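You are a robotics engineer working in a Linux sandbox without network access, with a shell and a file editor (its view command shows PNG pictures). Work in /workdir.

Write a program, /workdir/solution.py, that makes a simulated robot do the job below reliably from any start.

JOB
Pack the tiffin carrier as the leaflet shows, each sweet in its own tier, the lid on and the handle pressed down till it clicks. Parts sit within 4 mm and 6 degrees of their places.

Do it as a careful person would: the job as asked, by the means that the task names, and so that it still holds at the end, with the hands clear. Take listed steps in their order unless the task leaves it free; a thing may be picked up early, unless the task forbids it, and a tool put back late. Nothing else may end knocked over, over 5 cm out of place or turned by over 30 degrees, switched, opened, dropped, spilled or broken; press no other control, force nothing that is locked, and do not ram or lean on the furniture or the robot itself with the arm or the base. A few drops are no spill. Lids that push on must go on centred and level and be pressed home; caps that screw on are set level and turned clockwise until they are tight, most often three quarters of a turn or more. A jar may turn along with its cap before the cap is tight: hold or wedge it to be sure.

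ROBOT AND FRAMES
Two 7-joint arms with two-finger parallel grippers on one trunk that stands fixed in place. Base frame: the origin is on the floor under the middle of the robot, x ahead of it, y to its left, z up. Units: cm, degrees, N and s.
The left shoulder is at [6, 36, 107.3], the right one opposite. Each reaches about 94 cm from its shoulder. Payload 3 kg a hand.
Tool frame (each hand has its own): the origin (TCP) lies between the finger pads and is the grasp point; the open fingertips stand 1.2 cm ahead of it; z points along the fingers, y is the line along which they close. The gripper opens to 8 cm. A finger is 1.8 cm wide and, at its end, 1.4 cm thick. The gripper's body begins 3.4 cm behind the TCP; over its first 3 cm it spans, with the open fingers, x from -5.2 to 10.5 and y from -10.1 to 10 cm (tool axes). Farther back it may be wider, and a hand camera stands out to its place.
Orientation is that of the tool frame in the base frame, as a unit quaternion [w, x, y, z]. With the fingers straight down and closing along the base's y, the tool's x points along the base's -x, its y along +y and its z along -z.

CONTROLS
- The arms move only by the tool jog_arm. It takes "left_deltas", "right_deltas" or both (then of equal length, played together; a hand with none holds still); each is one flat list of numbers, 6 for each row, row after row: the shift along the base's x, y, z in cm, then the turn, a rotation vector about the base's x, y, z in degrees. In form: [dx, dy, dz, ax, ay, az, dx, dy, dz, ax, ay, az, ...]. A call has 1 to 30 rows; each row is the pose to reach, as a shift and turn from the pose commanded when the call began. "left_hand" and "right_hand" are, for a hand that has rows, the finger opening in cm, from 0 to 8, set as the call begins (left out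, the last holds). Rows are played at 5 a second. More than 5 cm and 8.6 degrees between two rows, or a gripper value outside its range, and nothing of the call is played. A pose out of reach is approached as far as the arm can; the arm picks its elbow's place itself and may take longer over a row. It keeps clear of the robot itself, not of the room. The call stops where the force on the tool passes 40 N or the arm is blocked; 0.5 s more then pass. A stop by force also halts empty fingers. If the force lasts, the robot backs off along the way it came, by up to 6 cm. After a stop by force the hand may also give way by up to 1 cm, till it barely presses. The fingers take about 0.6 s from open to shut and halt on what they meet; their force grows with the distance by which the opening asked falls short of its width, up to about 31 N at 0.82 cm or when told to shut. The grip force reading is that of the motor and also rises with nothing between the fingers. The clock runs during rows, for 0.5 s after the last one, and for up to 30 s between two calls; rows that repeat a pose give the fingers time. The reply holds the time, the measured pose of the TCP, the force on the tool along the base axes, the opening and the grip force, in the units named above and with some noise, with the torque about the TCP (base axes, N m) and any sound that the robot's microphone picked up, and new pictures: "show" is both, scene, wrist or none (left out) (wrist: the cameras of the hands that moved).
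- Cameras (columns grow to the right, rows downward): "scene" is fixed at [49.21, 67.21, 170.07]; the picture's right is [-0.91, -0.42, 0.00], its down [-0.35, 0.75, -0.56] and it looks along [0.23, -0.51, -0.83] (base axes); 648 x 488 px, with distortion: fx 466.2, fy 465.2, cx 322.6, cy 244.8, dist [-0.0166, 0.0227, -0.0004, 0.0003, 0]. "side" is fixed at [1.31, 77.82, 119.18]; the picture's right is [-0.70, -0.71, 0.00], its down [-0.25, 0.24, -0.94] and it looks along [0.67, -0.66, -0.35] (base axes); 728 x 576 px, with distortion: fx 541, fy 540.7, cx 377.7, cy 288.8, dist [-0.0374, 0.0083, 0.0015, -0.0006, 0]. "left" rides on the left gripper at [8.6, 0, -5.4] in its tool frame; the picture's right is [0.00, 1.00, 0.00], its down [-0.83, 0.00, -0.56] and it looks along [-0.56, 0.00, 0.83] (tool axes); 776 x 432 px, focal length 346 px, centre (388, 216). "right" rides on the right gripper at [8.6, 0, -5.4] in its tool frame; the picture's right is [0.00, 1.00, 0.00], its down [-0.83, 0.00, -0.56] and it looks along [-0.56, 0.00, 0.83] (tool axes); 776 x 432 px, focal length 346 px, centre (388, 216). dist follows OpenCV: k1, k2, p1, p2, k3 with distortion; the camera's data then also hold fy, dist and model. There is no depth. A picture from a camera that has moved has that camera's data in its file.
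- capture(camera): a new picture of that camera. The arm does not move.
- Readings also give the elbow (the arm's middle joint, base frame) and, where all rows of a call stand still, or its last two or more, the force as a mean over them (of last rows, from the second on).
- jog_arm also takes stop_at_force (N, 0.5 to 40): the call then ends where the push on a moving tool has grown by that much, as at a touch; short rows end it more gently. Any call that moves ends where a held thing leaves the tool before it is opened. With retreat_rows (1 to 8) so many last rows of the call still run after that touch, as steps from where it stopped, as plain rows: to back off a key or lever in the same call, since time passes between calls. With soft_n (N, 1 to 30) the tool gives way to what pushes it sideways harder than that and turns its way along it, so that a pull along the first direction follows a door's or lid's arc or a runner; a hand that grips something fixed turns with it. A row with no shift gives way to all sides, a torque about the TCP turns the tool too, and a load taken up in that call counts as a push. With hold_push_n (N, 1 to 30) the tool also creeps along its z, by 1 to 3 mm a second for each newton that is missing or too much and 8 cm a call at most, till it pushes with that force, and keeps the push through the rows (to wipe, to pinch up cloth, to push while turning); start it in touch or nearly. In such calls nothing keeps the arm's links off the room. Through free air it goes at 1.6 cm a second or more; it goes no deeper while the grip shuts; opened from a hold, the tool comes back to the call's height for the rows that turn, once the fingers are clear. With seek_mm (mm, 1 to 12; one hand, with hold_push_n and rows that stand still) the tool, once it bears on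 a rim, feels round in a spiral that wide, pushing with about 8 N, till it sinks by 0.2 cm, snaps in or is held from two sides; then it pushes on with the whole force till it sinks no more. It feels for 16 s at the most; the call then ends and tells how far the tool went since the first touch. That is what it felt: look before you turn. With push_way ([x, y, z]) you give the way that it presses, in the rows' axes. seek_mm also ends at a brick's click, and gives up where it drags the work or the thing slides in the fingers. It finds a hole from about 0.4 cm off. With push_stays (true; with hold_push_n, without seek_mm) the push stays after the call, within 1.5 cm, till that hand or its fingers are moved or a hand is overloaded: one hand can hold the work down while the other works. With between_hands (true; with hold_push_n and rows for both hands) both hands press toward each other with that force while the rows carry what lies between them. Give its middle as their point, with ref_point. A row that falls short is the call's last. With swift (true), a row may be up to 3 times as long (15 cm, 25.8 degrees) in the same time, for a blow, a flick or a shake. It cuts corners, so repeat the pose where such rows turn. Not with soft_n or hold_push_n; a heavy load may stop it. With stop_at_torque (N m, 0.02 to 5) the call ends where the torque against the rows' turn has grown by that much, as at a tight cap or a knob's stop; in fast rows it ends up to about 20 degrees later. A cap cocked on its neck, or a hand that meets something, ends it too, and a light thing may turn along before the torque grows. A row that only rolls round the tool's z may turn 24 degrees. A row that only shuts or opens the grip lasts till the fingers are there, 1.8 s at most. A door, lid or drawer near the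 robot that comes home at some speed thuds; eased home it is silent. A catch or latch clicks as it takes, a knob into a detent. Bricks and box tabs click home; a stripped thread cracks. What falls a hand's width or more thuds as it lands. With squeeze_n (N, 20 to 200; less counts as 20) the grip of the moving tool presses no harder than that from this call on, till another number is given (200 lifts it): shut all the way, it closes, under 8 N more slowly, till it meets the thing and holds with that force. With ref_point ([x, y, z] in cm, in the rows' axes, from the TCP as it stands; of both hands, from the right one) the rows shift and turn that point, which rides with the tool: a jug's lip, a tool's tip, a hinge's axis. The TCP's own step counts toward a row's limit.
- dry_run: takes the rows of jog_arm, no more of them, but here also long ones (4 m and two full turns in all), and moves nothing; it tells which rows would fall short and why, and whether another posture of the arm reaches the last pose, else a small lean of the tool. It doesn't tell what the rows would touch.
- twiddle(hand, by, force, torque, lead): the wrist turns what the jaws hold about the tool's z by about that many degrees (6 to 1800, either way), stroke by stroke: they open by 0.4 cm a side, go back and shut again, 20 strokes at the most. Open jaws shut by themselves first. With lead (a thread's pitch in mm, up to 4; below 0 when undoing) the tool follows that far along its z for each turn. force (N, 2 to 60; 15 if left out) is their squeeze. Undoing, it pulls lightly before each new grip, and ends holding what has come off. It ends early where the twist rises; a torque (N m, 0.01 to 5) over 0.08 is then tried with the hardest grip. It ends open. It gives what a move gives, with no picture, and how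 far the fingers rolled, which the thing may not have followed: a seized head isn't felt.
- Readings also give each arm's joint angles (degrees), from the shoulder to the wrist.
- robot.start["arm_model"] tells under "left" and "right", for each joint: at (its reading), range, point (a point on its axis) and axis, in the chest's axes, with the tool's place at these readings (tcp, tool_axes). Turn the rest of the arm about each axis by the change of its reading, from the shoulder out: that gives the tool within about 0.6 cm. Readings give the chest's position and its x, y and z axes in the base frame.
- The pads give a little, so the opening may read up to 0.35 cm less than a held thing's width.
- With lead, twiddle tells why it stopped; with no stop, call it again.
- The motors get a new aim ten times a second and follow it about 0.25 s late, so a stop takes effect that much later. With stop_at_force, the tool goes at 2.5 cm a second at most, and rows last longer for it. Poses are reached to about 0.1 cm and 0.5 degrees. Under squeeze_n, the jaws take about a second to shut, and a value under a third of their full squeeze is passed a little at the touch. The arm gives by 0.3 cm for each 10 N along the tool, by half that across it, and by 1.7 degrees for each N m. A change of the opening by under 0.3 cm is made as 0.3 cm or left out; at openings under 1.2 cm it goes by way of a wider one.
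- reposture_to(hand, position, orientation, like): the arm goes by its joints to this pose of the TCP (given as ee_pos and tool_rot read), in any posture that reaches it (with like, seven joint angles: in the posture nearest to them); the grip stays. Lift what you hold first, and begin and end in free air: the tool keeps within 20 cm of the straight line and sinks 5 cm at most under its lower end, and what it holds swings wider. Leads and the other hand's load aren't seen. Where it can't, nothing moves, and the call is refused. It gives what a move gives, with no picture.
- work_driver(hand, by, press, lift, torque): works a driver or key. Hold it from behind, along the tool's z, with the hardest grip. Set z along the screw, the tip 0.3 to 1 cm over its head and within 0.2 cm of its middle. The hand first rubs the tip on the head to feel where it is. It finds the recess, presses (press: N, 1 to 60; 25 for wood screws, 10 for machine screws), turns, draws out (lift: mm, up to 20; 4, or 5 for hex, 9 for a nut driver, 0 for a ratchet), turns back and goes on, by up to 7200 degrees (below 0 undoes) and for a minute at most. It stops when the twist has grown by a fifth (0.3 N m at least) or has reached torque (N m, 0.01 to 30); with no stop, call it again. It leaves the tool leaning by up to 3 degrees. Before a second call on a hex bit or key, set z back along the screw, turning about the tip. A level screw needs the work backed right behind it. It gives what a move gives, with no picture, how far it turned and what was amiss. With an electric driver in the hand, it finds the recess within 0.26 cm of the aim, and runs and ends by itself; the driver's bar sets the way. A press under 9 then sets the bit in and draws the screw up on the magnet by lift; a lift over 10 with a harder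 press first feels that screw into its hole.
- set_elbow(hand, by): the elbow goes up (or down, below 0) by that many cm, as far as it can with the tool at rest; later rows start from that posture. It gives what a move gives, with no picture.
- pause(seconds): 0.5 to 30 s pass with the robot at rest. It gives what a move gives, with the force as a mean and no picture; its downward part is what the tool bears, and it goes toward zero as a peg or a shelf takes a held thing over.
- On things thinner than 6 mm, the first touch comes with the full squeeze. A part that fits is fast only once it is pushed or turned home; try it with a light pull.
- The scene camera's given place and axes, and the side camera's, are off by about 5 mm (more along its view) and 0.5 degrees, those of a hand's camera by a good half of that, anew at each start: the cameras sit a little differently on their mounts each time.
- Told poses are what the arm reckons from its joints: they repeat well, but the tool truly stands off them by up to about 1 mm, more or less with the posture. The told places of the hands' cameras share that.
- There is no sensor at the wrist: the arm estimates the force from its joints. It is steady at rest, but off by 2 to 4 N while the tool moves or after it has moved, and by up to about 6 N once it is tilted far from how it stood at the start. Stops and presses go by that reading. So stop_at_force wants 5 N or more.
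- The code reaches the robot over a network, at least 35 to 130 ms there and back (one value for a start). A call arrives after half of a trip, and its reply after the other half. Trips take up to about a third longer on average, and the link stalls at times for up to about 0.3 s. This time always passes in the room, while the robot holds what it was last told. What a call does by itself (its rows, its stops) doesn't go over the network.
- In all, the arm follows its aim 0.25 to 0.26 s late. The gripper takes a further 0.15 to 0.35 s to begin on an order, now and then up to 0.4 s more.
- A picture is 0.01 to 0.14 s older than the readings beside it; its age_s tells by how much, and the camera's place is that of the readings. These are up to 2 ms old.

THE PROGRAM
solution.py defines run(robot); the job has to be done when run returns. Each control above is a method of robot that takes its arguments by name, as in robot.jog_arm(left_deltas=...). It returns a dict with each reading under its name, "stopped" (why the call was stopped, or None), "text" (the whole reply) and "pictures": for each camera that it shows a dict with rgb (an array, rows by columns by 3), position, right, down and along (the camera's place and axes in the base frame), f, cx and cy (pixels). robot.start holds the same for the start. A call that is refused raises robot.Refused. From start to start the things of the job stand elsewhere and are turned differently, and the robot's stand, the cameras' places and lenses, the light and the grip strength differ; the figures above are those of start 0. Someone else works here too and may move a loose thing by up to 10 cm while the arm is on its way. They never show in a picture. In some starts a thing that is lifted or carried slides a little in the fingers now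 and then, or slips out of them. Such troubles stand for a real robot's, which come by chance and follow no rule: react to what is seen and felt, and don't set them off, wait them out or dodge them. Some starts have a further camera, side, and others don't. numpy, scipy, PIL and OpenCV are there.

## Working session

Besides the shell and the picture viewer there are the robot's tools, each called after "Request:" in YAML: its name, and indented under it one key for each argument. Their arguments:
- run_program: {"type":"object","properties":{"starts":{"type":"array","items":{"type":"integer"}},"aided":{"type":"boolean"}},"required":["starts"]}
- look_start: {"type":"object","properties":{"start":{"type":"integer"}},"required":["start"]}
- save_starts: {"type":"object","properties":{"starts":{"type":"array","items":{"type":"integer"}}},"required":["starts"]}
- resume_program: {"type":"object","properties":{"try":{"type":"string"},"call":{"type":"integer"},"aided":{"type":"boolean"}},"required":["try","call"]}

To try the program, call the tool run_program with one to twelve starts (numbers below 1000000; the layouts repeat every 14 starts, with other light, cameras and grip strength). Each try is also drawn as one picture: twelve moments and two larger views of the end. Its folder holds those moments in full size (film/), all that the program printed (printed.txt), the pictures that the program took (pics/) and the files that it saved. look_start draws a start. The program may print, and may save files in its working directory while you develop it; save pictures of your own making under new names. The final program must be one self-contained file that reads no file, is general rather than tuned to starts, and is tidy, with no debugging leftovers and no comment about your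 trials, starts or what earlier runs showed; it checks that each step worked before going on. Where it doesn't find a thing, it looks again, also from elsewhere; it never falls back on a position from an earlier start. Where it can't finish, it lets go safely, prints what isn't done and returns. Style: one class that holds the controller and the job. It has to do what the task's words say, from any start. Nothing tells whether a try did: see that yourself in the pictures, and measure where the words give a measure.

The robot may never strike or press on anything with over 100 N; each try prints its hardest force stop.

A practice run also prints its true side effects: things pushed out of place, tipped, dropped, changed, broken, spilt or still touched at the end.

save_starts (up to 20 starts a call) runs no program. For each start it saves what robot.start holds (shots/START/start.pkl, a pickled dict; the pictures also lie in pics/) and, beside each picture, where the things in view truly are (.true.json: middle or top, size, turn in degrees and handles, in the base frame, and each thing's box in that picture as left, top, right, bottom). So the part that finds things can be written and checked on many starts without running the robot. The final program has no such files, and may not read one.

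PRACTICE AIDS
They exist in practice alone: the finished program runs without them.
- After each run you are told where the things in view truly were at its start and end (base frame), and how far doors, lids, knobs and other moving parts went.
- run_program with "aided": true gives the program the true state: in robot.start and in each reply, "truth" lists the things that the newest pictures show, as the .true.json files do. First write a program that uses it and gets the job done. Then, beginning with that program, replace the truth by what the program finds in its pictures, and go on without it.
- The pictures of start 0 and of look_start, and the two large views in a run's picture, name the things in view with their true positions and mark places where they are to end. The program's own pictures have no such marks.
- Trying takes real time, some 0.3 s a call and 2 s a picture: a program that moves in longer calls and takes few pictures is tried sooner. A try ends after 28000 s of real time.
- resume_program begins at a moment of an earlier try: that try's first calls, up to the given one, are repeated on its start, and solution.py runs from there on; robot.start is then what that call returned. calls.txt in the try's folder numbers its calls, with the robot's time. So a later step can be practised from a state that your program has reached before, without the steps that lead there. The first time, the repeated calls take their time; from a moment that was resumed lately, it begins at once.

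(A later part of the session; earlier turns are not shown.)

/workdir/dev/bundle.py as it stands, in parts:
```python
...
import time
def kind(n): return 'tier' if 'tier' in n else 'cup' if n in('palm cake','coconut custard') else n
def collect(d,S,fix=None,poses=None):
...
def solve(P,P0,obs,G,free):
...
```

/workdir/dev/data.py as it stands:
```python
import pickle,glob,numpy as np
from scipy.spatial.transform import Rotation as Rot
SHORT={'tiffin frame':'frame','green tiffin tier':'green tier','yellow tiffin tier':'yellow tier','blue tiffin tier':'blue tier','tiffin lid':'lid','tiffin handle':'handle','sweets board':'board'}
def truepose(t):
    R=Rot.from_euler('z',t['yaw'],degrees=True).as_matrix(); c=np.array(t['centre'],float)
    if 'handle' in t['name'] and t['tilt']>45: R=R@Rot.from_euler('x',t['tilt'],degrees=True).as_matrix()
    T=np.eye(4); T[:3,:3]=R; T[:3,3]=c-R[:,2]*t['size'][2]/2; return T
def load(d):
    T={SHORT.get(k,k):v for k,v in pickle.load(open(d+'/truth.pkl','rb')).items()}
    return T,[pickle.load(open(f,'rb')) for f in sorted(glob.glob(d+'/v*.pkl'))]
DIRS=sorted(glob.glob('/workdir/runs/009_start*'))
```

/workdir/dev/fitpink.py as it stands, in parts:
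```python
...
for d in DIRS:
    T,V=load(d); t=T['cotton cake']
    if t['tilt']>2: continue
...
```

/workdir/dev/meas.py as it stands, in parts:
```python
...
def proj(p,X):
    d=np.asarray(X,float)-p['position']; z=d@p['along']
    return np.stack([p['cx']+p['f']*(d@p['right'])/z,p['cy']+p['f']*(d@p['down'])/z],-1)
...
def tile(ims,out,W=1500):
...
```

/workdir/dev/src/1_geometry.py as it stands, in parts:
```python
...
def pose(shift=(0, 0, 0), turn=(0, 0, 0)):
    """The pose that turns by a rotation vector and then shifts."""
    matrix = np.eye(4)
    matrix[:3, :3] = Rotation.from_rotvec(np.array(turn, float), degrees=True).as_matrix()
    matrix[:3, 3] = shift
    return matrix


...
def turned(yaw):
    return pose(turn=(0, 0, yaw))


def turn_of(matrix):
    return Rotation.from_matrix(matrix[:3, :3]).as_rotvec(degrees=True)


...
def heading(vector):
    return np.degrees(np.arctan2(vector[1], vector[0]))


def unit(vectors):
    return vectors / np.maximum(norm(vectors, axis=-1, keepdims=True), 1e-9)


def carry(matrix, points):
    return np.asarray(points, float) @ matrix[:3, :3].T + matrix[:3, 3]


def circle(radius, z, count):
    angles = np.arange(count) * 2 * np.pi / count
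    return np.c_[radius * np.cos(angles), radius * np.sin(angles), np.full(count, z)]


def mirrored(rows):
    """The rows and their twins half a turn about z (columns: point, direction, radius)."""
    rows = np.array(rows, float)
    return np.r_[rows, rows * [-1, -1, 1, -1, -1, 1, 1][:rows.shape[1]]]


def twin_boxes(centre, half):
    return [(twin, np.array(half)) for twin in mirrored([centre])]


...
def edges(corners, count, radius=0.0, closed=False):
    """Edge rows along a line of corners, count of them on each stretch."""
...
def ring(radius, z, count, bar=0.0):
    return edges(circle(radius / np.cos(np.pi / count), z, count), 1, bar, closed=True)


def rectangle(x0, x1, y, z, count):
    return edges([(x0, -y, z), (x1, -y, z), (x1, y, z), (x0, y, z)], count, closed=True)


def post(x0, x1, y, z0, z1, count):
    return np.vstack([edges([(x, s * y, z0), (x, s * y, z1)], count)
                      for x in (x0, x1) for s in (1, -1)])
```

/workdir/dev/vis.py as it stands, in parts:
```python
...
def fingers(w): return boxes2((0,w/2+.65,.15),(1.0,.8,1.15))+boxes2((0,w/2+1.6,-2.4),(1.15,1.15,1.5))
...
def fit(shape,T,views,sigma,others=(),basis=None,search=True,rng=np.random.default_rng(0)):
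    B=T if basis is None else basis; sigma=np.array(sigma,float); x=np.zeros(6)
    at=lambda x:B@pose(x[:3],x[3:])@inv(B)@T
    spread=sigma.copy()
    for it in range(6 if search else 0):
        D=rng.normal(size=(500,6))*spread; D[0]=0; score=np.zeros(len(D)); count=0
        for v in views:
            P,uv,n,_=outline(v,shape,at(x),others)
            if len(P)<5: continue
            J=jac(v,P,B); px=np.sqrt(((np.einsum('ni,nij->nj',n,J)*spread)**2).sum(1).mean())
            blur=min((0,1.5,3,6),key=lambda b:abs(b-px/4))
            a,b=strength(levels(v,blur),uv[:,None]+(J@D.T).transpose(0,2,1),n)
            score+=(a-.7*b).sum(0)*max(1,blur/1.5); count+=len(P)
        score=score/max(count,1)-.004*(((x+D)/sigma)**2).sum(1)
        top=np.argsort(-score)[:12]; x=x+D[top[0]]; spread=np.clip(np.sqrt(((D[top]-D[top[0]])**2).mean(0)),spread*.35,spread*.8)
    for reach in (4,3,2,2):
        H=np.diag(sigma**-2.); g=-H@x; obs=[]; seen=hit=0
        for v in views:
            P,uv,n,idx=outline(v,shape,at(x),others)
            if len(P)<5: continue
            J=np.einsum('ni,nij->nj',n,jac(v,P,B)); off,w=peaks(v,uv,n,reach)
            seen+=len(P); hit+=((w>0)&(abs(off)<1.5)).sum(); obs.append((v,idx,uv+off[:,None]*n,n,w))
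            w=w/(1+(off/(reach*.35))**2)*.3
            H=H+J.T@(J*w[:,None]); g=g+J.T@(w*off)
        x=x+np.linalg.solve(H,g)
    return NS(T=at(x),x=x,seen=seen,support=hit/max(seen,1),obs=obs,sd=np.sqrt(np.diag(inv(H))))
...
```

```bash
cd /workdir/dev; cat > src/2_parts.py <<'E'


def shape(rows, solid, boxes=(), cans=(), probes=(), **more):
    """What a part looks like and how much room it takes.

    rows: its edges. solid: points on its surface. boxes (centre, half size) and cans (radius,
    bottom, top, height of the floor) hide what is behind them. probes: (colour, points, share
    of the points that show it). hub: its round edges, where the others depend on its turn.
    tint: the colour whose outline is sought, with slack for an uneven one. rest: how it lies.
    """
    usual = dict(hub=None, tint=None, slack=0.0, rest=np.eye(4), yaws=[0])
    return Record(edges=np.vstack(rows), solid=np.vstack(solid), boxes=list(boxes),
                  cans=list(cans), probes=list(probes), **{**usual, **more})


def frame_shape():
    disc = ring(5.2, 0.27, 80)
    tabs = [edges([(5.3, y, 0.27), (6.4, y, 0.27)], 4) for y in (0.72, -0.72)]
    uprights = mirrored(np.vstack([post(6.45, 6.75, 0.6, 0.6, 16.9, 14), *tabs]))
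    tips = mirrored([(6.6, 0.55, 17.5), (6.6, -0.55, 17.5)])
    return shape([disc, uprights], [disc[::3, :3], uprights[:, :3], tips],
                 boxes=twin_boxes((6.6, 0, 8.6), (0.12, 0.57, 8.6)), hub=disc,
                 probes=[("steel", np.r_[circle(4.2, 0.3, 12), circle(2, 0.3, 6)], 1)])


def tier_shape(colour):
    body = np.vstack([ring(5.38, 4.99, 60, 0.17), ring(5.5, 0.55, 30),
                      edges([(0, 0, 1), (0, 0, 4.5)], 5, 5.5)])
    lug = edges([(5.7, -1.12, 4.67), (7.29, -1.12, 4.67), (7.29, 1.12, 4.67), (5.7, 1.12, 4.67)], 6)
    lugs = mirrored(np.r_[lug, rectangle(6.37, 6.83, 0.68, 4.67, 3)])
    return shape([body, lugs],
                 [circle(5.3, 5.2, 36), circle(5.4, 3, 24), circle(5, 0, 18), mirrored(lug)[::2, :3]],
                 boxes=twin_boxes((6.4, 0, 4.15), (0.8, 1.05, 0.45)), cans=[(5.35, 0.1, 5.05, 0.3)],
                 probes=[("cream", circle(4, 5, 12), 0.8), (colour, circle(5.5, 2.8, 20), 0.3)], hub=body)


def sweet_shape(filling):
    solid = [circle(2.45, 2.6, 14), circle(2, 0, 10), circle(1, 3.3, 4)]
    top = (filling, circle(1.6, 2.7, 10), 0.9)
    if filling == "pink":
        return shape([ring(1.7, 2.35, 40, 0.65)[:40]], solid, probes=[top], tint="pink", slack=0.3)
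    return shape([ring(2.15, 2.7, 48), ring(2.05, 0.05, 20)], solid,
                 cans=[(2.1, 1.2, 2.6, 2.6), (1.9, 0, 1.2, 0.1)],
                 probes=[top, ("leaf", np.r_[circle(2.4, 2.6, 12), circle(2.3, 1.5, 12)], 0.3)])


def lid_shape():
    knob = np.r_[ring(0.96, 3.56, 16), edges([(0, 0, 2), (0, 0, 3.3)], 4, 1.06)]
    return shape([ring(5.42, 0.85, 60), knob],
                 [circle(5.5, 0.8, 30), circle(5, 0, 12), circle(3, 1.5, 14), circle(1.05, 3.55, 8)],
                 cans=[(5.2, 0, 0.7, 0.7), (0.9, 1, 3.3, 3.3)],
                 probes=[("cream", circle(4.3, 1.1, 14), 0.9), ("navy", circle(0.5, 3, 4), 0.8)])


def handle_shape():
    grip = edges([(-3, 0, 6.6), (3, 0, 6.6)], 20, 0.83)
    bend = [(4.63 + 1.97 * np.cos(a), 0, 4.63 + 1.97 * np.sin(a)) for a in np.linspace(0, np.pi / 2, 7)]
    leg = np.r_[edges([(6.6, 0, 2.5), bend[0]], 5, 0.28), edges([*bend, (3.8, 0, 6.6)], 1, 0.28)]
    socket = np.r_[rectangle(5.94, 7.26, 1.44, 2.3, 4), rectangle(5.94, 7.26, 1.44, 0, 4),
                   post(5.94, 7.26, 1.44, 0, 2.3, 4)]
    bar = edges([(-3.6, 0, 6.6), (3.6, 0, 6.6)], 8)[:, :3]
    around = [bar + (0, y, z) for y, z in ((0.83, 0), (-0.83, 0), (0, 0.83), (0, -0.83))]
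    return shape([grip, mirrored(leg), mirrored(socket)],
                 [*around, mirrored(leg[:12])[:, :3], mirrored(socket[::2])[:, :3]],
                 boxes=[*twin_boxes((6.6, 0, 1.15), (0.6, 1.38, 1.1)),
                        (np.array([0, 0, 6.6]), np.array([3.5, 0.55, 0.55]))],
                 probes=[("black", bar[1:-1], 1)], rest=pose((0, 3.75, 1.75), (98, 0, 0)),
                 yaws=range(0, 360, 15))


SHAPES = {
    "frame": frame_shape(),
    "green tier": tier_shape("green"), "palm cake": sweet_shape("gold"),
    "yellow tier": tier_shape("yellow"), "cotton cake": sweet_shape("pink"),
    "blue tier": tier_shape("blue"), "coconut custard": sweet_shape("cream"),
    "lid": lid_shape(), "handle": handle_shape(),
}
ORDER = list(SHAPES)  # as on the leaflet
SWEETS = ORDER[2:7:2]
PITCH = 4.9
SEATS = dict(zip(ORDER, [0, 0.3, 0.6, 0.3 + PITCH, 0.6 + PITCH, 0.3 + 2 * PITCH, 0.6 + 2 * PITCH, 15.0, 15.8]))


def carrier_shape(count):
    """The frame with the first parts of the leaflet in their seats, count of them in all."""
    parts = [(SHAPES[name], np.array([0, 0, SEATS[name]])) for name in ORDER[:count] if name not in SWEETS]
    top, lift = parts[min(len(parts), 5) - 1]
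    sweet = [SHAPES[name].solid + (0, 0, SEATS[name]) for name in ORDER[count - 1:count] if name in SWEETS]
    hub = top.edges if top.hub is None else top.hub
    return shape([part.edges + [*up, 0, 0, 0, 0] for part, up in parts],
                 [part.solid + up for part, up in parts] + sweet,
                 [(centre + up, half) for part, up in parts for centre, half in part.boxes],
                 [np.add(can, [0, up[2], up[2], up[2]]) for part, up in parts for can in part.cans],
                 [(colour, points + lift, share) for colour, points, share in top.probes],
                 hub=hub + [*lift, 0, 0, 0, 0])
E
cat > src/3_vision.py <<'E'


# ------------------------------------------------------------------------------ seeing

TABLE = 72.0
MOUNT = pose((8.6, 0, -5.4), (0, -34.2, 0)) @ turned(90)  # the camera in the tool frame
GRID = np.stack(np.meshgrid(np.arange(50, 104.0), np.arange(-65, 86.0), [TABLE], indexing="ij"), -1)[:, :, 0]
# Mean and spread of log brightness (against the table), log red/green and log green/blue.
COLOURS = {
    "wood": ((0.35, 0.39, 0.7), (0.4, 0.1, 0.4)), "board": ((0.96, 0.27, 0.56), (0.22, 0.07, 0.2)),
    "cream": ((1.0, 0.04, 0.14), (0.55, 0.1, 0.16)), "steel": ((0.45, 0.0, 0.11), (0.6, 0.1, 0.18)),
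    "green": ((0.2, -0.23, 0.44), (0.7, 0.14, 0.22)), "yellow": ((0.6, 0.2, 1.45), (0.7, 0.1, 0.4)),
    "blue": ((0.1, -0.24, -0.1), (0.7, 0.14, 0.18)), "navy": ((0.0, -0.23, -0.48), (0.8, 0.18, 0.3)),
    "gold": ((1.15, 0.21, 1.35), (0.4, 0.12, 0.45)), "pink": ((1.0, 0.38, -0.05), (0.7, 0.16, 0.16)),
    "leaf": ((0.1, -0.2, 1.0), (0.8, 0.17, 0.5)), "black": ((-0.65, 0.09, 0.3), (0.35, 0.14, 0.3)),
}


def finger_shape(width):
    return Record(cans=[], boxes=twin_boxes((0, width / 2 + 0.65, 0.15), (1.0, 0.8, 1.15))
                  + twin_boxes((0, width / 2 + 1.6, -2.4), (1.15, 1.15, 1.5)))


def make_view(picture, hand, width, correction):
    """A hand camera's picture, with the camera's corrected pose and the fingers that hide some of it."""
    told = np.eye(4)
    told[:3, :3] = Rotation.from_matrix(np.c_[picture["right"], picture["down"], picture["along"]]).as_matrix()
    told[:3, 3] = picture["position"]
    rgb = cv2.GaussianBlur(picture["rgb"].astype(np.float32), (0, 0), 0.7)
    logs = np.log(rgb + 12)
    red, blue = logs[..., 0] - logs[..., 1], logs[..., 1] - logs[..., 2]
    wood = (abs(red - 0.41) < 0.1) & (abs(blue - 0.7) < 0.45)
    level = np.median(logs[..., 1][wood] if wood.sum() > 3000 else logs[..., 1])
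    return Record(hand=hand, camera=told @ correction, fingers=(finger_shape(width), told @ inv(MOUNT)),
                  f=picture["f"], centre=np.array([picture["cx"], picture["cy"]]) - 0.5,
                  size=np.array(rgb.shape[1::-1]), rgb=rgb / (np.exp(level) + 20),
                  tones=np.dstack([logs.max(2) - level, red, blue]), maps={})


def colour_map(view, colour):
    if colour not in view.maps:
        mean, spread = np.float32(COLOURS[colour])
        view.maps[colour] = np.exp(-(((view.tones - mean) / spread) ** 2).sum(2) ** 2 / 30)
    return view.maps[colour]


def edge_map(view, tint, blur=None):
    """The picture's structure tensor; with a blur, one in which all clear edges count alike."""
    if (tint, blur) not in view.maps:
        if blur is None:
            image = view.rgb if tint is None else colour_map(view, tint)
            dx, dy = (np.atleast_3d(cv2.Sobel(image, cv2.CV_32F, a, 1 - a, scale=1 / 8)) for a in (1, 0))
            tensor = np.dstack([(dx * dx).sum(2), (dx * dy).sum(2), (dy * dy).sum(2)])
        else:
            tensor = edge_map(view, tint)
            tensor = cv2.GaussianBlur(tensor / (tensor[..., :1] + tensor[..., 2:] + 0.004), (0, 0), blur)
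        view.maps[tint, blur] = tensor
    return view.maps[tint, blur]


def sample(image, pixels):
    return cv2.remap(image, pixels.astype(np.float32), None, cv2.INTER_LINEAR)


def project(view, points):
    local = (points - view.camera[:3, 3]) @ view.camera[:3, :3]
    return view.centre + view.f * local[..., :2] / np.maximum(local[..., 2:], 0.5)


def hidden(part, where, points, eye):
    """Which points the part hides from the eye."""
    start = carry(inv(where), points)
    ray = carry(inv(where), eye) - start + 1e-9
    out = np.zeros(len(start), bool)
    for centre, half in part.boxes:
        a, b = (centre - half - start) / ray, (centre + half - start) / ray
        enter, leave = np.minimum(a, b).max(1), np.maximum(a, b).min(1)
        out |= (enter < leave) & (leave > 0) & (enter < 1)
    for radius, bottom, top, floor in part.cans:
        a, b = (ray[:, :2] ** 2).sum(1), (start * ray)[:, :2].sum(1)
        square = b * b - a * ((start[:, :2] ** 2).sum(1) - radius ** 2)
        for t in (-b + np.sqrt(abs(square)) * [[1], [-1]]) / a:
            z = start[:, 2] + t * ray[:, 2]
            out |= (square > 0) & (t > 0) & (t < 1) & (z > bottom) & (z < top)
        t = (floor - start[:, 2]) / ray[:, 2]
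        out |= (t > 0) & (t < 1) & (norm((start + t[:, None] * ray)[:, :2], axis=1) < radius)
    return out


def in_sight(view, points, others=()):
    eye, pixels = view.camera[:3, 3], project(view, points)
    clear = ((pixels > 3) & (pixels < view.size - 4)).all(1) & ((points - eye) @ view.camera[:3, 2] > 2)
    for part, where in (view.fingers, *others):
        if clear.any():
            clear[clear] = ~hidden(part, where, points[clear], eye)
    return clear


def outline(view, part, where, others):
    """The part's visible edge points, with their pixels and the edges' normals in the picture."""
    eye = view.camera[:3, 3]
    axis, along, radius = carry(where, part.edges[:, :3]), part.edges[:, 3:6] @ where[:3, :3].T, part.edges[:, 6:]
    toward = eye - axis
    toward -= along * (toward * along).sum(1, keepdims=True)
    sine = np.minimum(radius / (norm(toward, axis=1, keepdims=True) + 1e-6), 1)
    points = axis + radius * (np.cross(along, unit(toward)) * np.sqrt(1 - sine ** 2) + unit(toward) * sine)
    rays = unit(eye - points)
    seen = in_sight(view, points + 0.08 * rays, [(part, where), *others]) & (abs((rays * along).sum(1)) < 0.97)
    points, along = points[seen], along[seen]
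    pixels = project(view, points)
    return points, pixels, unit(project(view, points + 0.05 * along) - pixels)[:, ::-1] * [1, -1]


def pixel_rates(view, points, axes):
    """How the points' pixels move with shifts along and turns about the given axes."""
    arms = points - axes[:3, 3]
    steps = [0.01 * axis for axis in axes[:3, :3].T] + [np.radians(0.01) * np.cross(axis, arms) for axis in axes[:3, :3].T]
    return np.stack([project(view, points + step) - project(view, points) for step in steps], -1) / 0.01


def edge_strength(tensor, pixels, normals):
    """The squared contrast across and along each edge, at a row of pixels for each."""
    t, a, b = sample(tensor, pixels), normals[:, :1], normals[:, 1:]
    across = t[..., 0] * a * a + 2 * t[..., 1] * a * b + t[..., 2] * b * b
    return across, t[..., 0] + t[..., 2] - across


def edge_scores(part, where, views, others, axes, changes):
    """How well the part's edges lie on those of the pictures after each small change of pose."""
    total, count = np.zeros(len(changes)), 0
    for view in views:
        points, pixels, normals = outline(view, part, where, others)
        if len(points) > 4:
            moves = (pixel_rates(view, points, axes) @ changes.T).transpose(0, 2, 1)
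            spread = (moves * normals[:, None]).sum(2).std() + part.slack * 30
            blur = min((0.6, 1.5, 3, 6), key=lambda b: abs(b - spread / 4))
            across, along = edge_strength(edge_map(view, part.tint, blur), pixels[:, None] + moves, normals)
            total += (across - 0.7 * along).sum(0) * max(1, blur / 1.5)
            count += len(points)
    return total / max(count, 1)


def match_edges(view, part, where, others, reach):
    """For each visible edge point the nearest edge in the picture: its offset and its weight."""
    points, pixels, normals = outline(view, part, where, others)
    if len(points) < 5:
        return None
    slack = part.slack * view.f / norm(points - view.camera[:3, 3], axis=1).mean()
    reach += slack
    steps = np.arange(-reach - 1, reach + 1.01, 0.5)
    across, along = edge_strength(edge_map(view, part.tint), pixels[:, None] + steps[:, None] * normals[:, None], normals)
    contrast = np.sqrt(np.maximum(across, 0))
    peak = (contrast >= np.roll(contrast, 1, 1)) & (contrast > np.roll(contrast, -1, 1))
    peak &= (across > 2.5 * along) & (contrast > 0.025) & (abs(steps) <= reach)
    best = (peak * np.sqrt(contrast) * np.exp(-0.85 * (steps / reach) ** 2)).argmax(1)
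    near = np.clip(best[:, None] + np.arange(-2, 3), 0, len(steps) - 1)
    profile = np.take_along_axis(contrast, near, 1)
    crest = np.maximum(profile - 0.6 * profile[:, 2:3], 1e-9)
    offsets = (crest * steps[near]).sum(1) / crest.sum(1)
    weights = peak.any(1) * 0.3 * profile[:, 2] / (profile[:, 2] + 0.05) / (1 + slack)
    weights /= 1 + (offsets / (0.35 * reach + slack)) ** 2
    return Record(offsets=offsets, weights=weights, hits=peak.any(1) & (abs(offsets) < 1.5 + slack),
                  rates=lambda axes: np.einsum("ni,nij->nj", normals, pixel_rates(view, points, axes)))


def fit(part, guess, views, spread, others=(), axes=None):
    """Fits the part's edges to the views, within about spread (3 shifts, 3 turns) of the guess.

    Gives the pose, how many edge points were in sight and the share of them that were met.
    """
    axes = pose(guess[:3, 3]) if axes is None else axes
    spread, change, random = np.array(spread, float), np.zeros(6), np.random.default_rng(0)

    def changed():
        moved = axes @ pose(change[:3], change[3:])
        return moved @ inv(axes) @ guess, pose(moved[:3, 3] - axes[:3, 3]) @ axes

    width = spread
    for _ in range(6):
        trials = np.r_[np.zeros((1, 6)), random.normal(size=(500, 6)) * width]
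        where, pivot = changed()
        scores = edge_scores(part, where, views, others, pivot, trials)
        best = trials[np.argsort(0.004 * (((change + trials) / spread) ** 2).sum(1) - scores)[:12]]
        change += best[0]
        width = np.clip(np.sqrt(((best - best[0]) ** 2).mean(0)), 0.35 * width, 0.8 * width)
    for reach in (4, 3, 2, 2):
        where, pivot = changed()
        matches = list(filter(None, (match_edges(view, part, where, others, reach) for view in views)))
        normal, pull = np.diag(spread ** -2), -change / spread ** 2
        for match in matches:
            rates = match.rates(pivot)
            normal += rates.T @ (rates * match.weights[:, None])
            pull += rates.T @ (match.weights * match.offsets)
        change += np.linalg.solve(normal, pull)
    seen = sum(len(match.hits) for match in matches)
    return Record(pose=changed()[0], seen=seen, support=sum(match.hits.sum() for match in matches) / max(seen, 1))


def colour_score(view, part, where, shifts=np.zeros((1, 3))):
    """How well the part's colours show in the view, from 0 to 1, for each shift of its pose."""
    score = 1.0
    for colour, points, share in part.probes:
        pixels = project(view, carry(where, points) + shifts[:, None])
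        score = score * np.clip(sample(colour_map(view, colour), pixels).mean(1) / share, 0.01, 1)
    return score ** (1 / len(part.probes))


def colour_seeds(view, part, count=3):
    """The likeliest resting poses of the part, judged by colour alone."""
    spots = GRID.reshape(-1, 3)
    scores = np.array([colour_score(view, part, turned(yaw) @ part.rest, spots) for yaw in part.yaws])
    seeds = []
    for _ in range(count):
        yaw, spot = np.unravel_index(scores.argmax(), scores.shape)
        if scores[yaw, spot] > 0.3:
            seeds.append((scores[yaw, spot], pose(spots[spot], (0, 0, part.yaws[yaw])) @ part.rest))
        near = norm(spots - spots[spot], axis=1) < 5
        if len(part.yaws) > 1:
            scores[abs((np.array(part.yaws) - part.yaws[yaw] + 180) % 360 - 180) < 90] *= ~near
        else:
            scores *= ~near
    return seeds
E
cat > vtest.py <<'E'
import sys; sys.path.insert(0,'/workdir/dev')
import glob,time
exec(''.join(open(f).read() for f in sorted(glob.glob('/workdir/dev/src/[1-3]*.py'))))
from data import load,truepose,DIRS,pickle
from meas import tile
G,state=pickle.load(open('/workdir/dev/state.pkl','rb'))
def mk(r,fix=np.eye(4),h=None,w=None):
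    h=h or r['hand']; v=make_view(r['pictures'][h],h,w if w is not None else {'narrow':2,'far':5}.get(r.get('tag'),8),fix); v.raw=r['pictures'][h]['rgb']; return v
def draw(v,items,sc=2,crop=True,others=()):
    im=cv2.resize(v.raw,None,fx=sc,fy=sc,interpolation=cv2.INTER_CUBIC); U=[]
    for k,(s,T) in enumerate(items):
        o=items[:k]+items[k+1:]+list(others); P,uv,n=outline(v,s,T,o); U.append(uv); m=match_edges(v,s,T,o,2)
        for p,hh in zip(uv,m.hits if m else []): cv2.circle(im,tuple(np.round((p+.5)*sc-.5).astype(int)),1,(0,255,0) if hh else (255,0,0),-1)
    if crop and len(U[0]):
        lo=np.maximum(U[0].min(0)-8,0)*sc; hi=(U[0].max(0)+8)*sc; im=im[int(lo[1]):int(hi[1]),int(lo[0]):int(hi[0])]
    return im
E
cat > t1.py <<'E'
from vtest import *
ims=[]
for d in DIRS[:2]:
    T,V=load(d)
    for r in V:
        n=r['tag'].replace('-',' ').replace('tiffin ','')
        if n in('handle','palm cake','cotton cake','coconut custard','lid'):
            v=mk(r,state[d][0][r['hand']]); U=truepose(T[n]); t=time.time()
            f=fit(SHAPES[n],pose([.5,-.4,0])@U,[v],[.7,.7,.2,2,2,3]); print(n,np.round(f.pose[:3,3]-U[:3,3],2),np.round(turn_of(f.pose@inv(U)),1),f.seen,'%.2f'%f.support,'%.2f'%colour_score(v,SHAPES[n],f.pose)[0],'%.2fs'%(time.time()-t))
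            ims.append(draw(v,[(SHAPES[n],f.pose)],2 if n in('handle','lid') else 3))
tile(ims,'/tmp/m.png',1600)
E
OMP_NUM_THREADS=1 python3 t1.py
```

```text
lid [ 0.06 -0.14 -0.04] [-0.1  0.2  0. ] 84 0.96 1.00 0.07s
handle [ 0.06 -0.05  0.  ] [ 0.1 -0.2  0.3] 158 0.79 0.98 0.06s
handle [ 0.04 -0.05  0.04] [-0.1 -0.1  0.3] 151 0.84 0.99 0.06s
palm cake [-0.13 -0.01  0.33] [ 0.2 -2.2 -0. ] 56 0.98 1.00 0.06s
cotton cake [-0.2  -0.12  0.11] [ 0.1 -0.8  0. ] 40 1.00 1.00 0.03s
coconut custard [-0.11 -0.05  0.37] [ 0.7 -2.7 -0. ] 56 0.96 1.00 0.06s
lid [ 0.02 -0.06 -0.04] [-0.   0.3 -0. ] 84 0.98 1.00 0.06s
coconut custard [-0.   -0.01  0.19] [-0.6 -1.7 -0. ] 55 0.95 1.00 0.05s
handle [-0.12  0.04 -0.01] [ 0.1  0.2 -0.1] 158 0.84 0.43 0.06s
handle [-0.11  0.   -0.02] [-0.3 -0.3 -0.1] 148 0.86 0.84 0.05s
palm cake [-0.09 -0.15  0.06] [ 0.7 -1.1  0. ] 57 0.61 0.98 0.06s
cotton cake [-0.23 -0.09  0.18] [ 0.2 -1.2  0. ] 40 1.00 1.00 0.03s
```

View /tmp/m.png

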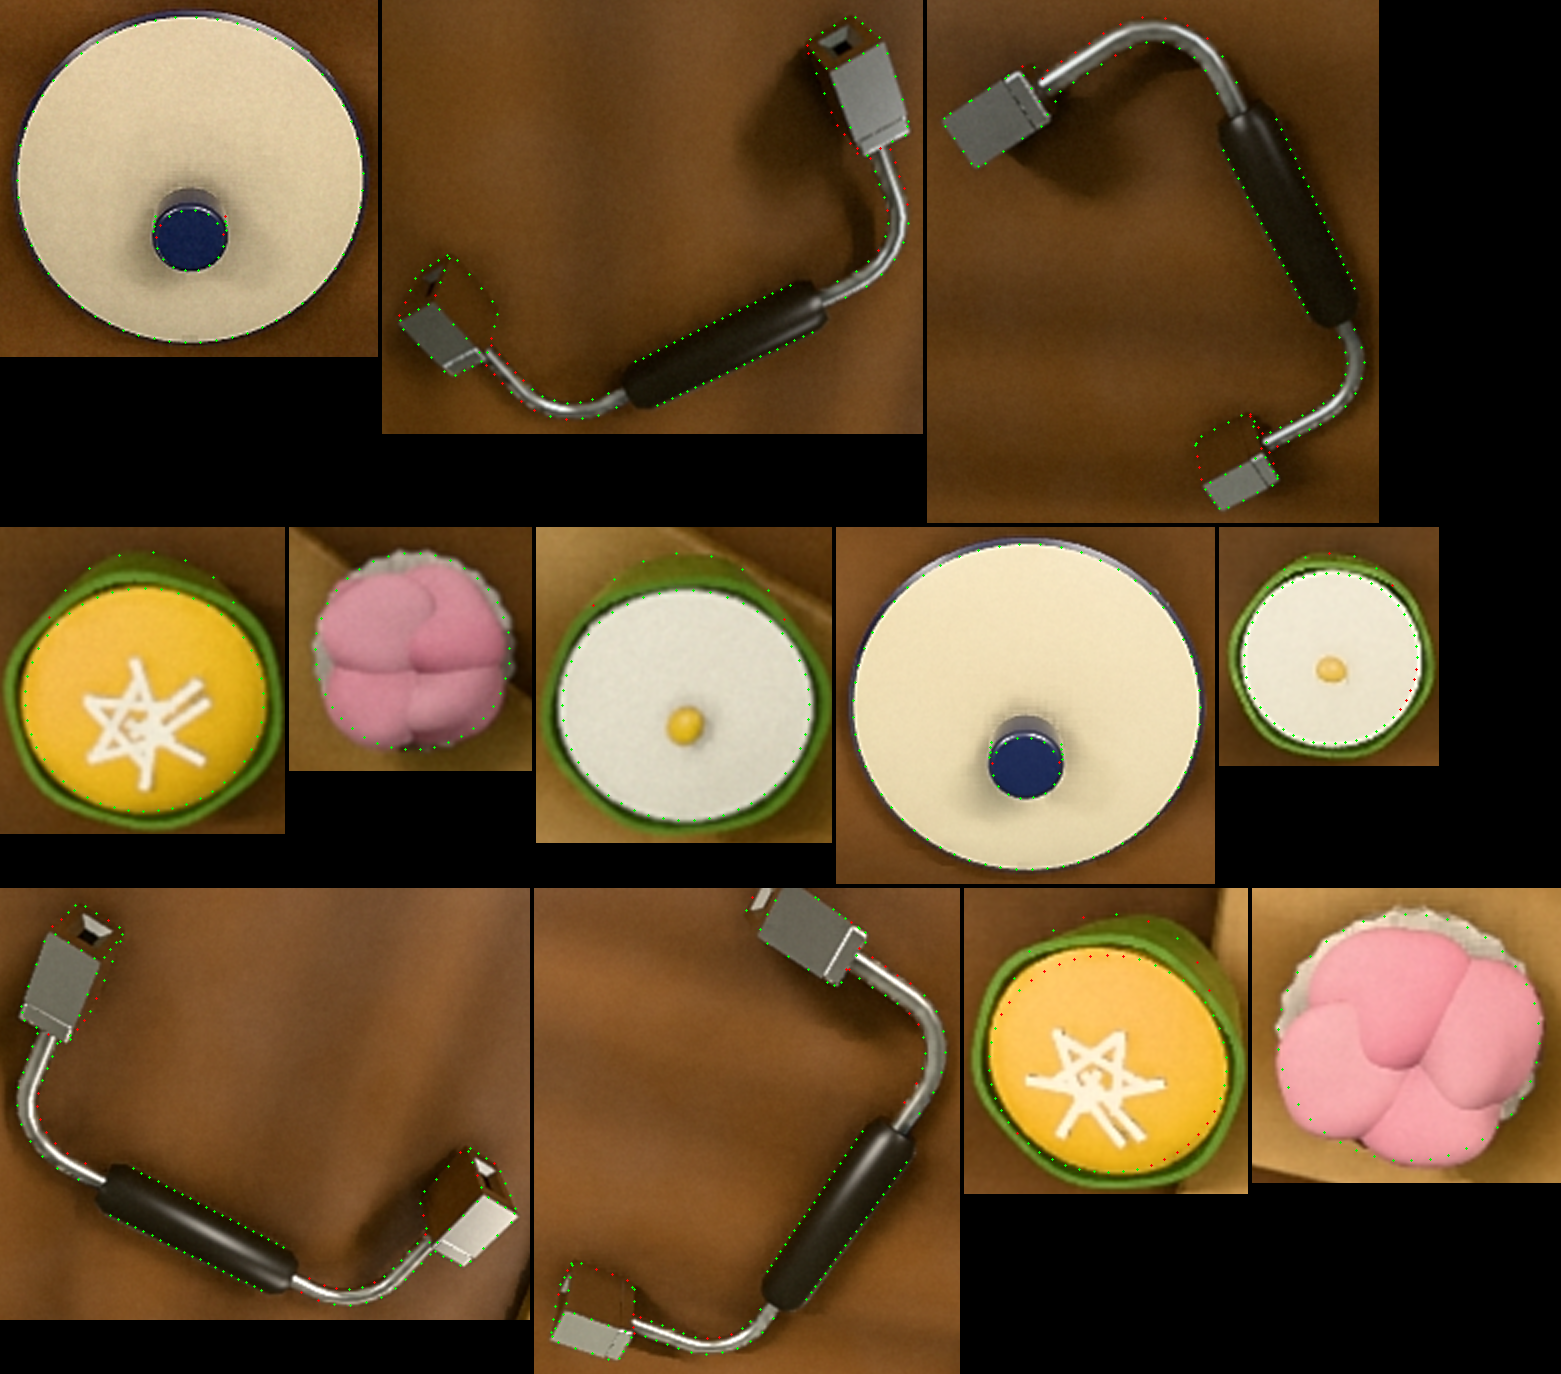

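```bash
cd /workdir/dev; cat > t2.py <<'E'
from vtest import *
data={n:[] for n in SWEETS}
for d in DIRS:
    T,V=load(d)
    for r in V[:-2]:
        v=None
        for n in SWEETS:
            if T[n]['tilt']>2: continue
            U=truepose(T[n]); U[2,3]=72 if U[2,3]<72.4 else 72.8
            if norm(U[:3,3]-r['pictures'][r['hand']]['position'])>30: continue
            v=v or mk(r,state[d][0][r['hand']])
            if in_sight(v,carry(U,circle(3,2.5,12))).all(): data[n].append((v,U))
def mkshape(n,x):
    s=SHAPES[n]
    e=ring(x[0],x[1],40,x[2])[:40] if n=='cotton cake' else np.r_[ring(x[0],x[1],48),ring(x[2],.05,20)]
    return Record(**{**vars(s),'edges':e})
for n in SWEETS:
    x=np.array([1.7,2.35,.65] if n=='cotton cake' else [2.2,2.7,2.05])
    for reach in (3,2,2,2,2):
        H=np.eye(3)*30; g=np.zeros(3); hit=[]
        for v,U in data[n]:
            s=mkshape(n,x); m=match_edges(v,s,U,[],reach); P,uv,nn=outline(v,s,U,[]); J=[]
            for e in np.eye(3)*1e-4:
                u2=outline(v,mkshape(n,x+e),U,[])[1]
                if len(u2)!=len(uv): break
                J.append(((u2-uv)*nn).sum(1)/1e-4)
            else:
                J=np.array(J).T; H+=J.T@(J*m.weights[:,None]); g+=J.T@(m.weights*m.offsets); hit.append(m.hits.mean())
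        x=x+np.linalg.solve(H,g)
    E=[]
    for v,U in data[n]:
        f=fit(mkshape(n,x),U,[v],[.5,.5,.15,2,2,1]); E.append([*(f.pose[:3,3]-U[:3,3]),f.support])
    print(n,len(data[n]),np.round(x,3),np.mean(hit).round(2),np.mean(E,0).round(2),np.std(E,0).round(2),np.abs(E).max(0).round(2))
E
OMP_NUM_THREADS=1 python3 t2.py
```

```text
palm cake 12 [2.257 2.554 2.07 ] 0.89 [-0.01  0.01  0.01  0.98] [0.04 0.06 0.02 0.01] [0.08 0.11 0.03 1.  ]
cotton cake 14 [2.133 2.026 0.385] 0.98 [-0.02  0.01 -0.    0.98] [0.06 0.08 0.02 0.06] [0.11 0.22 0.06 1.  ]
coconut custard 17 [2.26  2.593 2.068] 0.9 [ 0.01 -0.01  0.01  0.98] [0.05 0.05 0.01 0.01] [0.1  0.09 0.03 1.  ]
```

```bash
cd /workdir/dev; python3 - <<'E'
import re
p='src/2_parts.py'; s=open(p).read()
s=s.replace('ring(2.15, 2.7, 48), ring(2.05, 0.05, 20)','ring(2.26, 2.57, 48), ring(2.07, 0.05, 20)')
s=s.replace('probes=[("black", bar[1:-1], 1)]','probes=[("black", np.r_[bar + (0, 0, 0.45), bar - (0, 0, 0.45)], 0.8)]')
open(p,'w').write(s)
p='src/3_vision.py'; s=open(p).read()
s=s.replace('"pink": ((1.0, 0.38, -0.05), (0.7, 0.16, 0.16))','"pink": ((1.0, 0.42, -0.07), (0.7, 0.14, 0.13))')
s=s.replace('** 2 / 30)','** 2 / 20)')
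s+='''

def views_of(part, where, views, others, count=3):
    """The nearest views that show a fair share of the part."""
    showing = [view for view in views if in_sight(view, carry(where, part.solid), others).mean() > 0.4]
    return sorted(showing, key=lambda view: norm(view.camera[:3, 3] - where[:3, 3]))[:count]


def recognise(part, guess, views, spread, others):
    """A fit of the part with a measure, from 0 to 1, of how sure it is that this is the part."""
    found = fit(part, guess, views, spread, others)
    colour = max((colour_score(view, part, found.pose)[0] for view in views), default=0)
    found.sure = found.support * colour * min(found.seen / 25, 1)
    return found


def search(part, views, others, spread):
    """Seeks the part all over the table: by its colours, then by its edges."""
    seeds = sorted((seed for view in views for seed in colour_seeds(view, part)), key=lambda seed: -seed[0])
    tried, best = [], Record(sure=0)
    for _, guess in seeds:
        if any(norm(guess[:3, 3] - other[:3, 3]) < 2.5 for other in tried) or len(tried) > 7:
            continue
        tried.append(guess)
        near = views_of(part, guess, views, others)
        if part.hub is not None:
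            hub = Record(**{**vars(part), "edges": part.hub})
            guess = fit(hub, guess, near, (1.5, 1.5, spread[2], 0.1, 0.1, 0.1), others).pose
            jitter = np.random.default_rng(0).normal(size=(30, 6)) * (0.1, 0.1, 0.01, 0.1, 0.1, 1)
            guess = max((guess @ turned(yaw) for yaw in range(0, 180, 4)),
                        key=lambda where: edge_scores(part, where, near, others, where, jitter).max())
        found = recognise(part, guess, near, spread, others)
        best = max(best, found, key=lambda record: record.sure)
        if DEBUG is not None: DEBUG.append(found)
    return best
'''
open(p,'w').write(s)
E
cat > t3.py <<'E'
from vtest import *
import vtest
for d in DIRS[int(sys.argv[1])::2]:
    T,V=load(d); views=[mk(r) for r in V[:int(sys.argv[2])]]; t=time.time(); out=[]
    for n in ORDER:
        vtest.DEBUG=D=[]; U=truepose(T[n])
        f=search(SHAPES[n],views,[],(.8,.8,.5 if n in SWEETS else .3,3 if n in SWEETS else .5,3 if n in SWEETS else .5,8 if n=='handle' else 3))
        c=[0,0,2.5]; ok=lambda g:norm(carry(g.pose,c)-carry(U,c))<1.5
        false=max([g.sure for g in D if not ok(g)],default=0)
        yaw=(heading(f.pose[:,0])-heading(U[:,0])+90)%180-90 if n not in SWEETS+['lid'] and f.sure else 0
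        out.append('%s %.2f/%.2f%s%s'%(n[:4],f.sure,false,'' if f.sure and ok(f) else ' BAD',' yaw%.0f'%yaw if abs(yaw)>3 else ''))
    print(d[-2:],' '.join(out),'%.0fs'%(time.time()-t),flush=True)
E
export OMP_NUM_THREADS=1; python3 t3.py 0 2 > /tmp/a & python3 t3.py 1 2 > /tmp/b; wait; cat /tmp/a /tmp/b
```

```text
14 fram 0.71/0.52 gree 0.67/0.28 palm 0.95/0.39 yell 0.72/0.41 cott 0.92/0.00 blue 0.63/0.24 coco 0.93/0.53 lid 1.00/0.19 hand 0.45/0.45 BAD 4s
16 fram 0.87/0.45 gree 0.85/0.55 palm 0.95/0.26 yell 0.86/0.32 cott 0.96/0.00 blue 0.79/0.52 coco 0.97/0.55 lid 0.99/0.15 hand 0.08/0.08 BAD yaw64 4s
18 fram 0.79/0.48 gree 0.68/0.26 palm 0.91/0.15 yell 0.81/0.35 cott 0.99/0.00 blue 0.67/0.23 coco 0.69/0.47 lid 0.98/0.21 hand 0.62/0.22 3s
22 fram 0.88/0.45 gree 0.83/0.26 palm 0.95/0.28 yell 0.86/0.26 cott 0.93/0.00 blue 0.86/0.66 coco 0.97/0.46 lid 0.98/0.22 hand 0.33/0.33 BAD yaw-51 4s
24 fram 0.43/0.43 BAD yaw-8 gree 0.69/0.33 palm 0.91/0.27 yell 0.77/0.38 cott 0.78/0.00 blue 0.59/0.56 coco 0.98/0.50 lid 0.99/0.16 hand 0.42/0.42 BAD 4s
26 fram 0.68/0.38 gree 0.76/0.26 palm 0.90/0.22 yell 0.73/0.24 cott 0.88/0.00 blue 0.78/0.59 coco 0.67/0.60 lid 0.99/0.15 hand 0.27/0.27 BAD yaw-88 4s
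15 fram 0.65/0.53 gree 0.57/0.23 yaw4 palm 0.78/0.28 yell 0.87/0.26 cott 0.90/0.00 blue 0.66/0.19 coco 0.59/0.48 lid 0.99/0.17 hand 0.05/0.05 BAD yaw-70 3s
17 fram 0.86/0.34 gree 0.81/0.24 palm 0.84/0.34 yell 0.75/0.34 cott 1.00/0.00 blue 0.81/0.53 coco 0.94/0.23 lid 0.96/0.16 hand 0.34/0.34 BAD yaw17 4s
19 fram 0.87/0.40 gree 0.79/0.20 palm 0.97/0.34 yell 0.85/0.14 cott 0.91/0.00 blue 0.79/0.65 coco 0.89/0.54 lid 0.96/0.14 hand 0.41/0.41 BAD 4s
23 fram 0.83/0.46 gree 0.75/0.41 palm 0.71/0.27 yell 0.70/0.24 cott 0.93/0.00 blue 0.62/0.36 coco 0.66/0.45 lid 0.99/0.19 hand 0.48/0.48 BAD yaw-29 4s
25 fram 0.90/0.34 gree 0.88/0.25 palm 0.87/0.24 yell 0.82/0.26 cott 0.94/0.00 blue 0.85/0.20 coco 0.97/0.37 lid 0.99/0.17 hand 0.40/0.40 BAD yaw-32 3s
27 fram 0.38/0.38 BAD yaw85 gree 0.80/0.28 palm 0.89/0.23 yell 0.87/0.36 cott 0.97/0.00 blue 0.80/0.42 coco 0.97/0.50 lid 0.98/0.28 hand 0.38/0.38 BAD yaw44 3s
```

```bash
cd /workdir/dev; python3 - <<'E'
p='src/3_vision.py'; s=open(p).read()
s=s.replace('''    return Record(hand=hand, camera=told @ correction, fingers=(finger_shape(width), told @ inv(MOUNT)),
                  f=picture["f"], centre=np.array([picture["cx"], picture["cy"]]) - 0.5,
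                  size=np.array(rgb.shape[1::-1]), rgb=rgb / (np.exp(level) + 20),
                  tones=np.dstack([logs.max(2) - level, red, blue]), maps={})
''','''    view = Record(hand=hand, camera=told @ correction, fingers=(finger_shape(width), told @ inv(MOUNT)),
                  f=picture["f"], centre=np.array([picture["cx"], picture["cy"]]) - 0.5,
                  size=np.array(rgb.shape[1::-1]), rgb=rgb / (np.exp(level) + 20),
                  tones=np.dstack([logs.max(2) - level, red, blue]), maps={})
    for centre, half in view.fingers[0].boxes:
        corners = project(view, carry(view.fingers[1], centre + half * CORNERS))
        cv2.fillConvexPoly(view.tones, cv2.convexHull(np.int32(corners)), (9, 9, 9))
    return view
''')
s=s.replace('''# Mean and spread''','''CORNERS = np.array([(x, y, z) for x in (-1, 1) for y in (-1, 1) for z in (-1, 1)])
# Mean and spread''')
a=s.index('def colour_seeds'); b=s.index('def views_of')
s=s[:a]+'''def colour_seeds(view, part, count=3):
    """The likeliest places of the part on the table, judged by colour alone."""
    spots = GRID.reshape(-1, 3)
    around = project(view, spots[:, None] + circle(norm(part.solid[:, :2], axis=1).max() + 1.5, 0, 16))
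    on_table = sample(np.maximum(colour_map(view, "wood"), colour_map(view, "board")), around).mean(1)
    scores = np.max([colour_score(view, part, turned(yaw) @ part.rest, spots) for yaw in part.yaws], 0)
    scores *= np.minimum(on_table / 0.35, 1)
    for _ in range(count):
        best = scores.argmax()
        if scores[best] > 0.3:
            yield scores[best], pose(spots[best]), view
        scores *= norm(spots - spots[best], axis=1) > 5


'''+s[b:]
a=s.index('def search(')
s=s[:a]+'''def search(part, views, others, spread):
    """Seeks the part all over the table: by its colours, then by its edges."""
    seeds = sorted((seed for view in views for seed in colour_seeds(view, part)), key=lambda seed: -seed[0])
    best = Record(sure=0)
    for _, spot, view in seeds[:10]:
        if any(norm(spot[:2, 3] - where[:2, 3]) < 3.5 for _, where in others):
            continue
        play = np.array([0.5, 0.5, 0.01, 0.1, 0.1, 2])
        if part.hub is not None:
            hub = Record(**{**vars(part), "edges": part.hub})
            spot = fit(hub, spot, [view], (1.5, 1.5, spread[2], 0.1, 0.1, 0.1), others).pose
            play[:2] = 0.1
        jitter = np.random.default_rng(0).normal(size=(150, 6)) * play
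        turns = [spot @ turned(yaw) @ part.rest for yaw in (part.yaws if part.hub is None else range(0, 180, 4))]
        guess = max(turns, key=lambda where: colour_score(view, part, where)[0]
                    * edge_scores(part, where, [view], others, spot, jitter).max())
        found = recognise(part, guess, [view], spread, others)
        best = max(best, found, key=lambda record: record.sure)
        found.view = view
        if DEBUG is not None: DEBUG.append(found)
    return best
'''
open(p,'w').write(s)
p='src/2_parts.py'; s=open(p).read()
s=s.replace('rest=pose((0, 3.75, 1.75), (98, 0, 0))','rest=pose((0, 6.53, 1.75), (98, 0, 0))').replace('yaws=range(0, 360, 15)','yaws=range(0, 360, 10)')
open(p,'w').write(s)
E
cat > t3.py <<'E'
from vtest import *
import vtest
ims=[]
for d in DIRS[int(sys.argv[1])::2]:
    T,V=load(d); views=[mk(r) for r in V[:int(sys.argv[2])]]; t=time.time(); out=[]
    for n in ORDER:
        vtest.DEBUG=D=[]; U=truepose(T[n])
        f=search(SHAPES[n],views,[],(.8,.8,.5 if n in SWEETS else .3,3 if n in SWEETS else .5,3 if n in SWEETS else .5,8 if n=='handle' else 3))
        c=[0,0,2.5]; ok=lambda g:norm(carry(g.pose,c)-carry(U,c))<1.5
        false=max([g for g in D if not ok(g)],default=Record(sure=0),key=lambda g:g.sure)
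        if false.sure>.42: ims.append(cv2.putText(draw(false.view,[(SHAPES[n],false.pose)],2).copy(),n[:5]+' %.2f'%false.sure,(2,12),0,.45,(255,255,0)))
        yaw=(heading(f.pose[:,0])-heading(U[:,0])+90)%180-90 if n not in SWEETS+['lid'] and f.sure else 0
        out.append('%s %.2f/%.2f%s%s'%(n[:4],f.sure,false.sure,'' if f.sure and ok(f) else ' BAD',' yaw%.0f'%yaw if abs(yaw)>3 else ''))
    print(d[-2:],' '.join(out),'%.0fs'%(time.time()-t),flush=True)
if ims: tile(ims,'/tmp/m%s.png'%sys.argv[1],1500)
E
export OMP_NUM_THREADS=1; python3 t3.py 0 2 > /tmp/a & python3 t3.py 1 2 > /tmp/b; wait; cat /tmp/a /tmp/b
```

```text
14 fram 0.89/0.46 gree 0.77/0.22 palm 0.95/0.23 yell 0.92/0.34 cott 1.00/0.00 blue 0.79/0.26 coco 0.93/0.31 lid 1.00/0.19 hand 0.82/0.52 5s
16 fram 0.87/0.45 gree 0.85/0.55 palm 0.96/0.36 yell 0.86/0.33 cott 0.97/0.00 blue 0.79/0.52 coco 1.00/0.46 lid 0.99/0.10 hand 0.88/0.34 4s
18 fram 0.82/0.39 gree 0.77/0.26 palm 0.91/0.18 yell 0.82/0.30 cott 1.00/0.00 blue 0.83/0.41 coco 0.97/0.40 lid 0.98/0.15 hand 0.84/0.45 4s
22 fram 0.86/0.45 gree 0.82/0.26 palm 0.94/0.19 yell 0.86/0.26 cott 1.00/0.00 blue 0.83/0.66 coco 0.97/0.47 lid 0.98/0.28 hand 0.88/0.28 4s
24 fram 0.92/0.48 gree 0.78/0.31 palm 0.91/0.27 yell 0.88/0.35 cott 0.93/0.00 blue 0.76/0.65 coco 0.98/0.55 lid 0.99/0.17 hand 0.96/0.35 4s
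26 fram 0.94/0.55 gree 0.84/0.18 palm 0.90/0.22 yell 0.94/0.19 cott 0.97/0.00 blue 0.74/0.46 coco 0.60/0.34 lid 0.99/0.22 hand 0.80/0.25 4s
15 fram 0.85/0.38 gree 0.79/0.20 palm 0.78/0.26 yell 0.87/0.37 cott 1.00/0.00 blue 0.81/0.14 coco 1.00/0.49 lid 0.99/0.19 hand 0.88/0.48 4s
17 fram 0.86/0.40 gree 0.86/0.24 palm 0.84/0.23 yell 0.83/0.36 cott 1.00/0.00 blue 0.82/0.55 coco 1.00/0.30 lid 0.96/0.16 hand 0.91/0.24 4s
19 fram 0.92/0.44 gree 0.82/0.26 palm 0.97/0.31 yell 0.90/0.13 cott 0.90/0.00 blue 0.82/0.31 coco 0.89/0.50 lid 0.96/0.13 hand 0.83/0.33 4s
23 fram 0.87/0.55 gree 0.75/0.36 palm 0.97/0.35 yell 0.94/0.25 cott 0.97/0.00 blue 0.80/0.33 coco 0.98/0.45 lid 0.99/0.20 hand 0.85/0.24 4s
25 fram 0.89/0.38 gree 0.85/0.22 palm 0.80/0.25 yell 0.79/0.23 cott 1.00/0.00 blue 0.86/0.60 coco 0.98/0.47 lid 0.99/0.19 hand 0.86/0.28 4s
27 fram 0.89/0.44 gree 0.82/0.31 palm 0.89/0.23 yell 0.90/0.38 cott 1.00/0.00 blue 0.90/0.44 coco 0.98/0.40 lid 0.98/0.12 hand 0.89/0.32 4s
```

```bash
cd /workdir/dev; python3 -c "
import cv2,numpy as np
from meas import tile
tile([cv2.imread('/tmp/m%d.png'%i)[...,::-1] for i in (0,1)],'/tmp/m.png',1500)"
```

```text
(no output)
```

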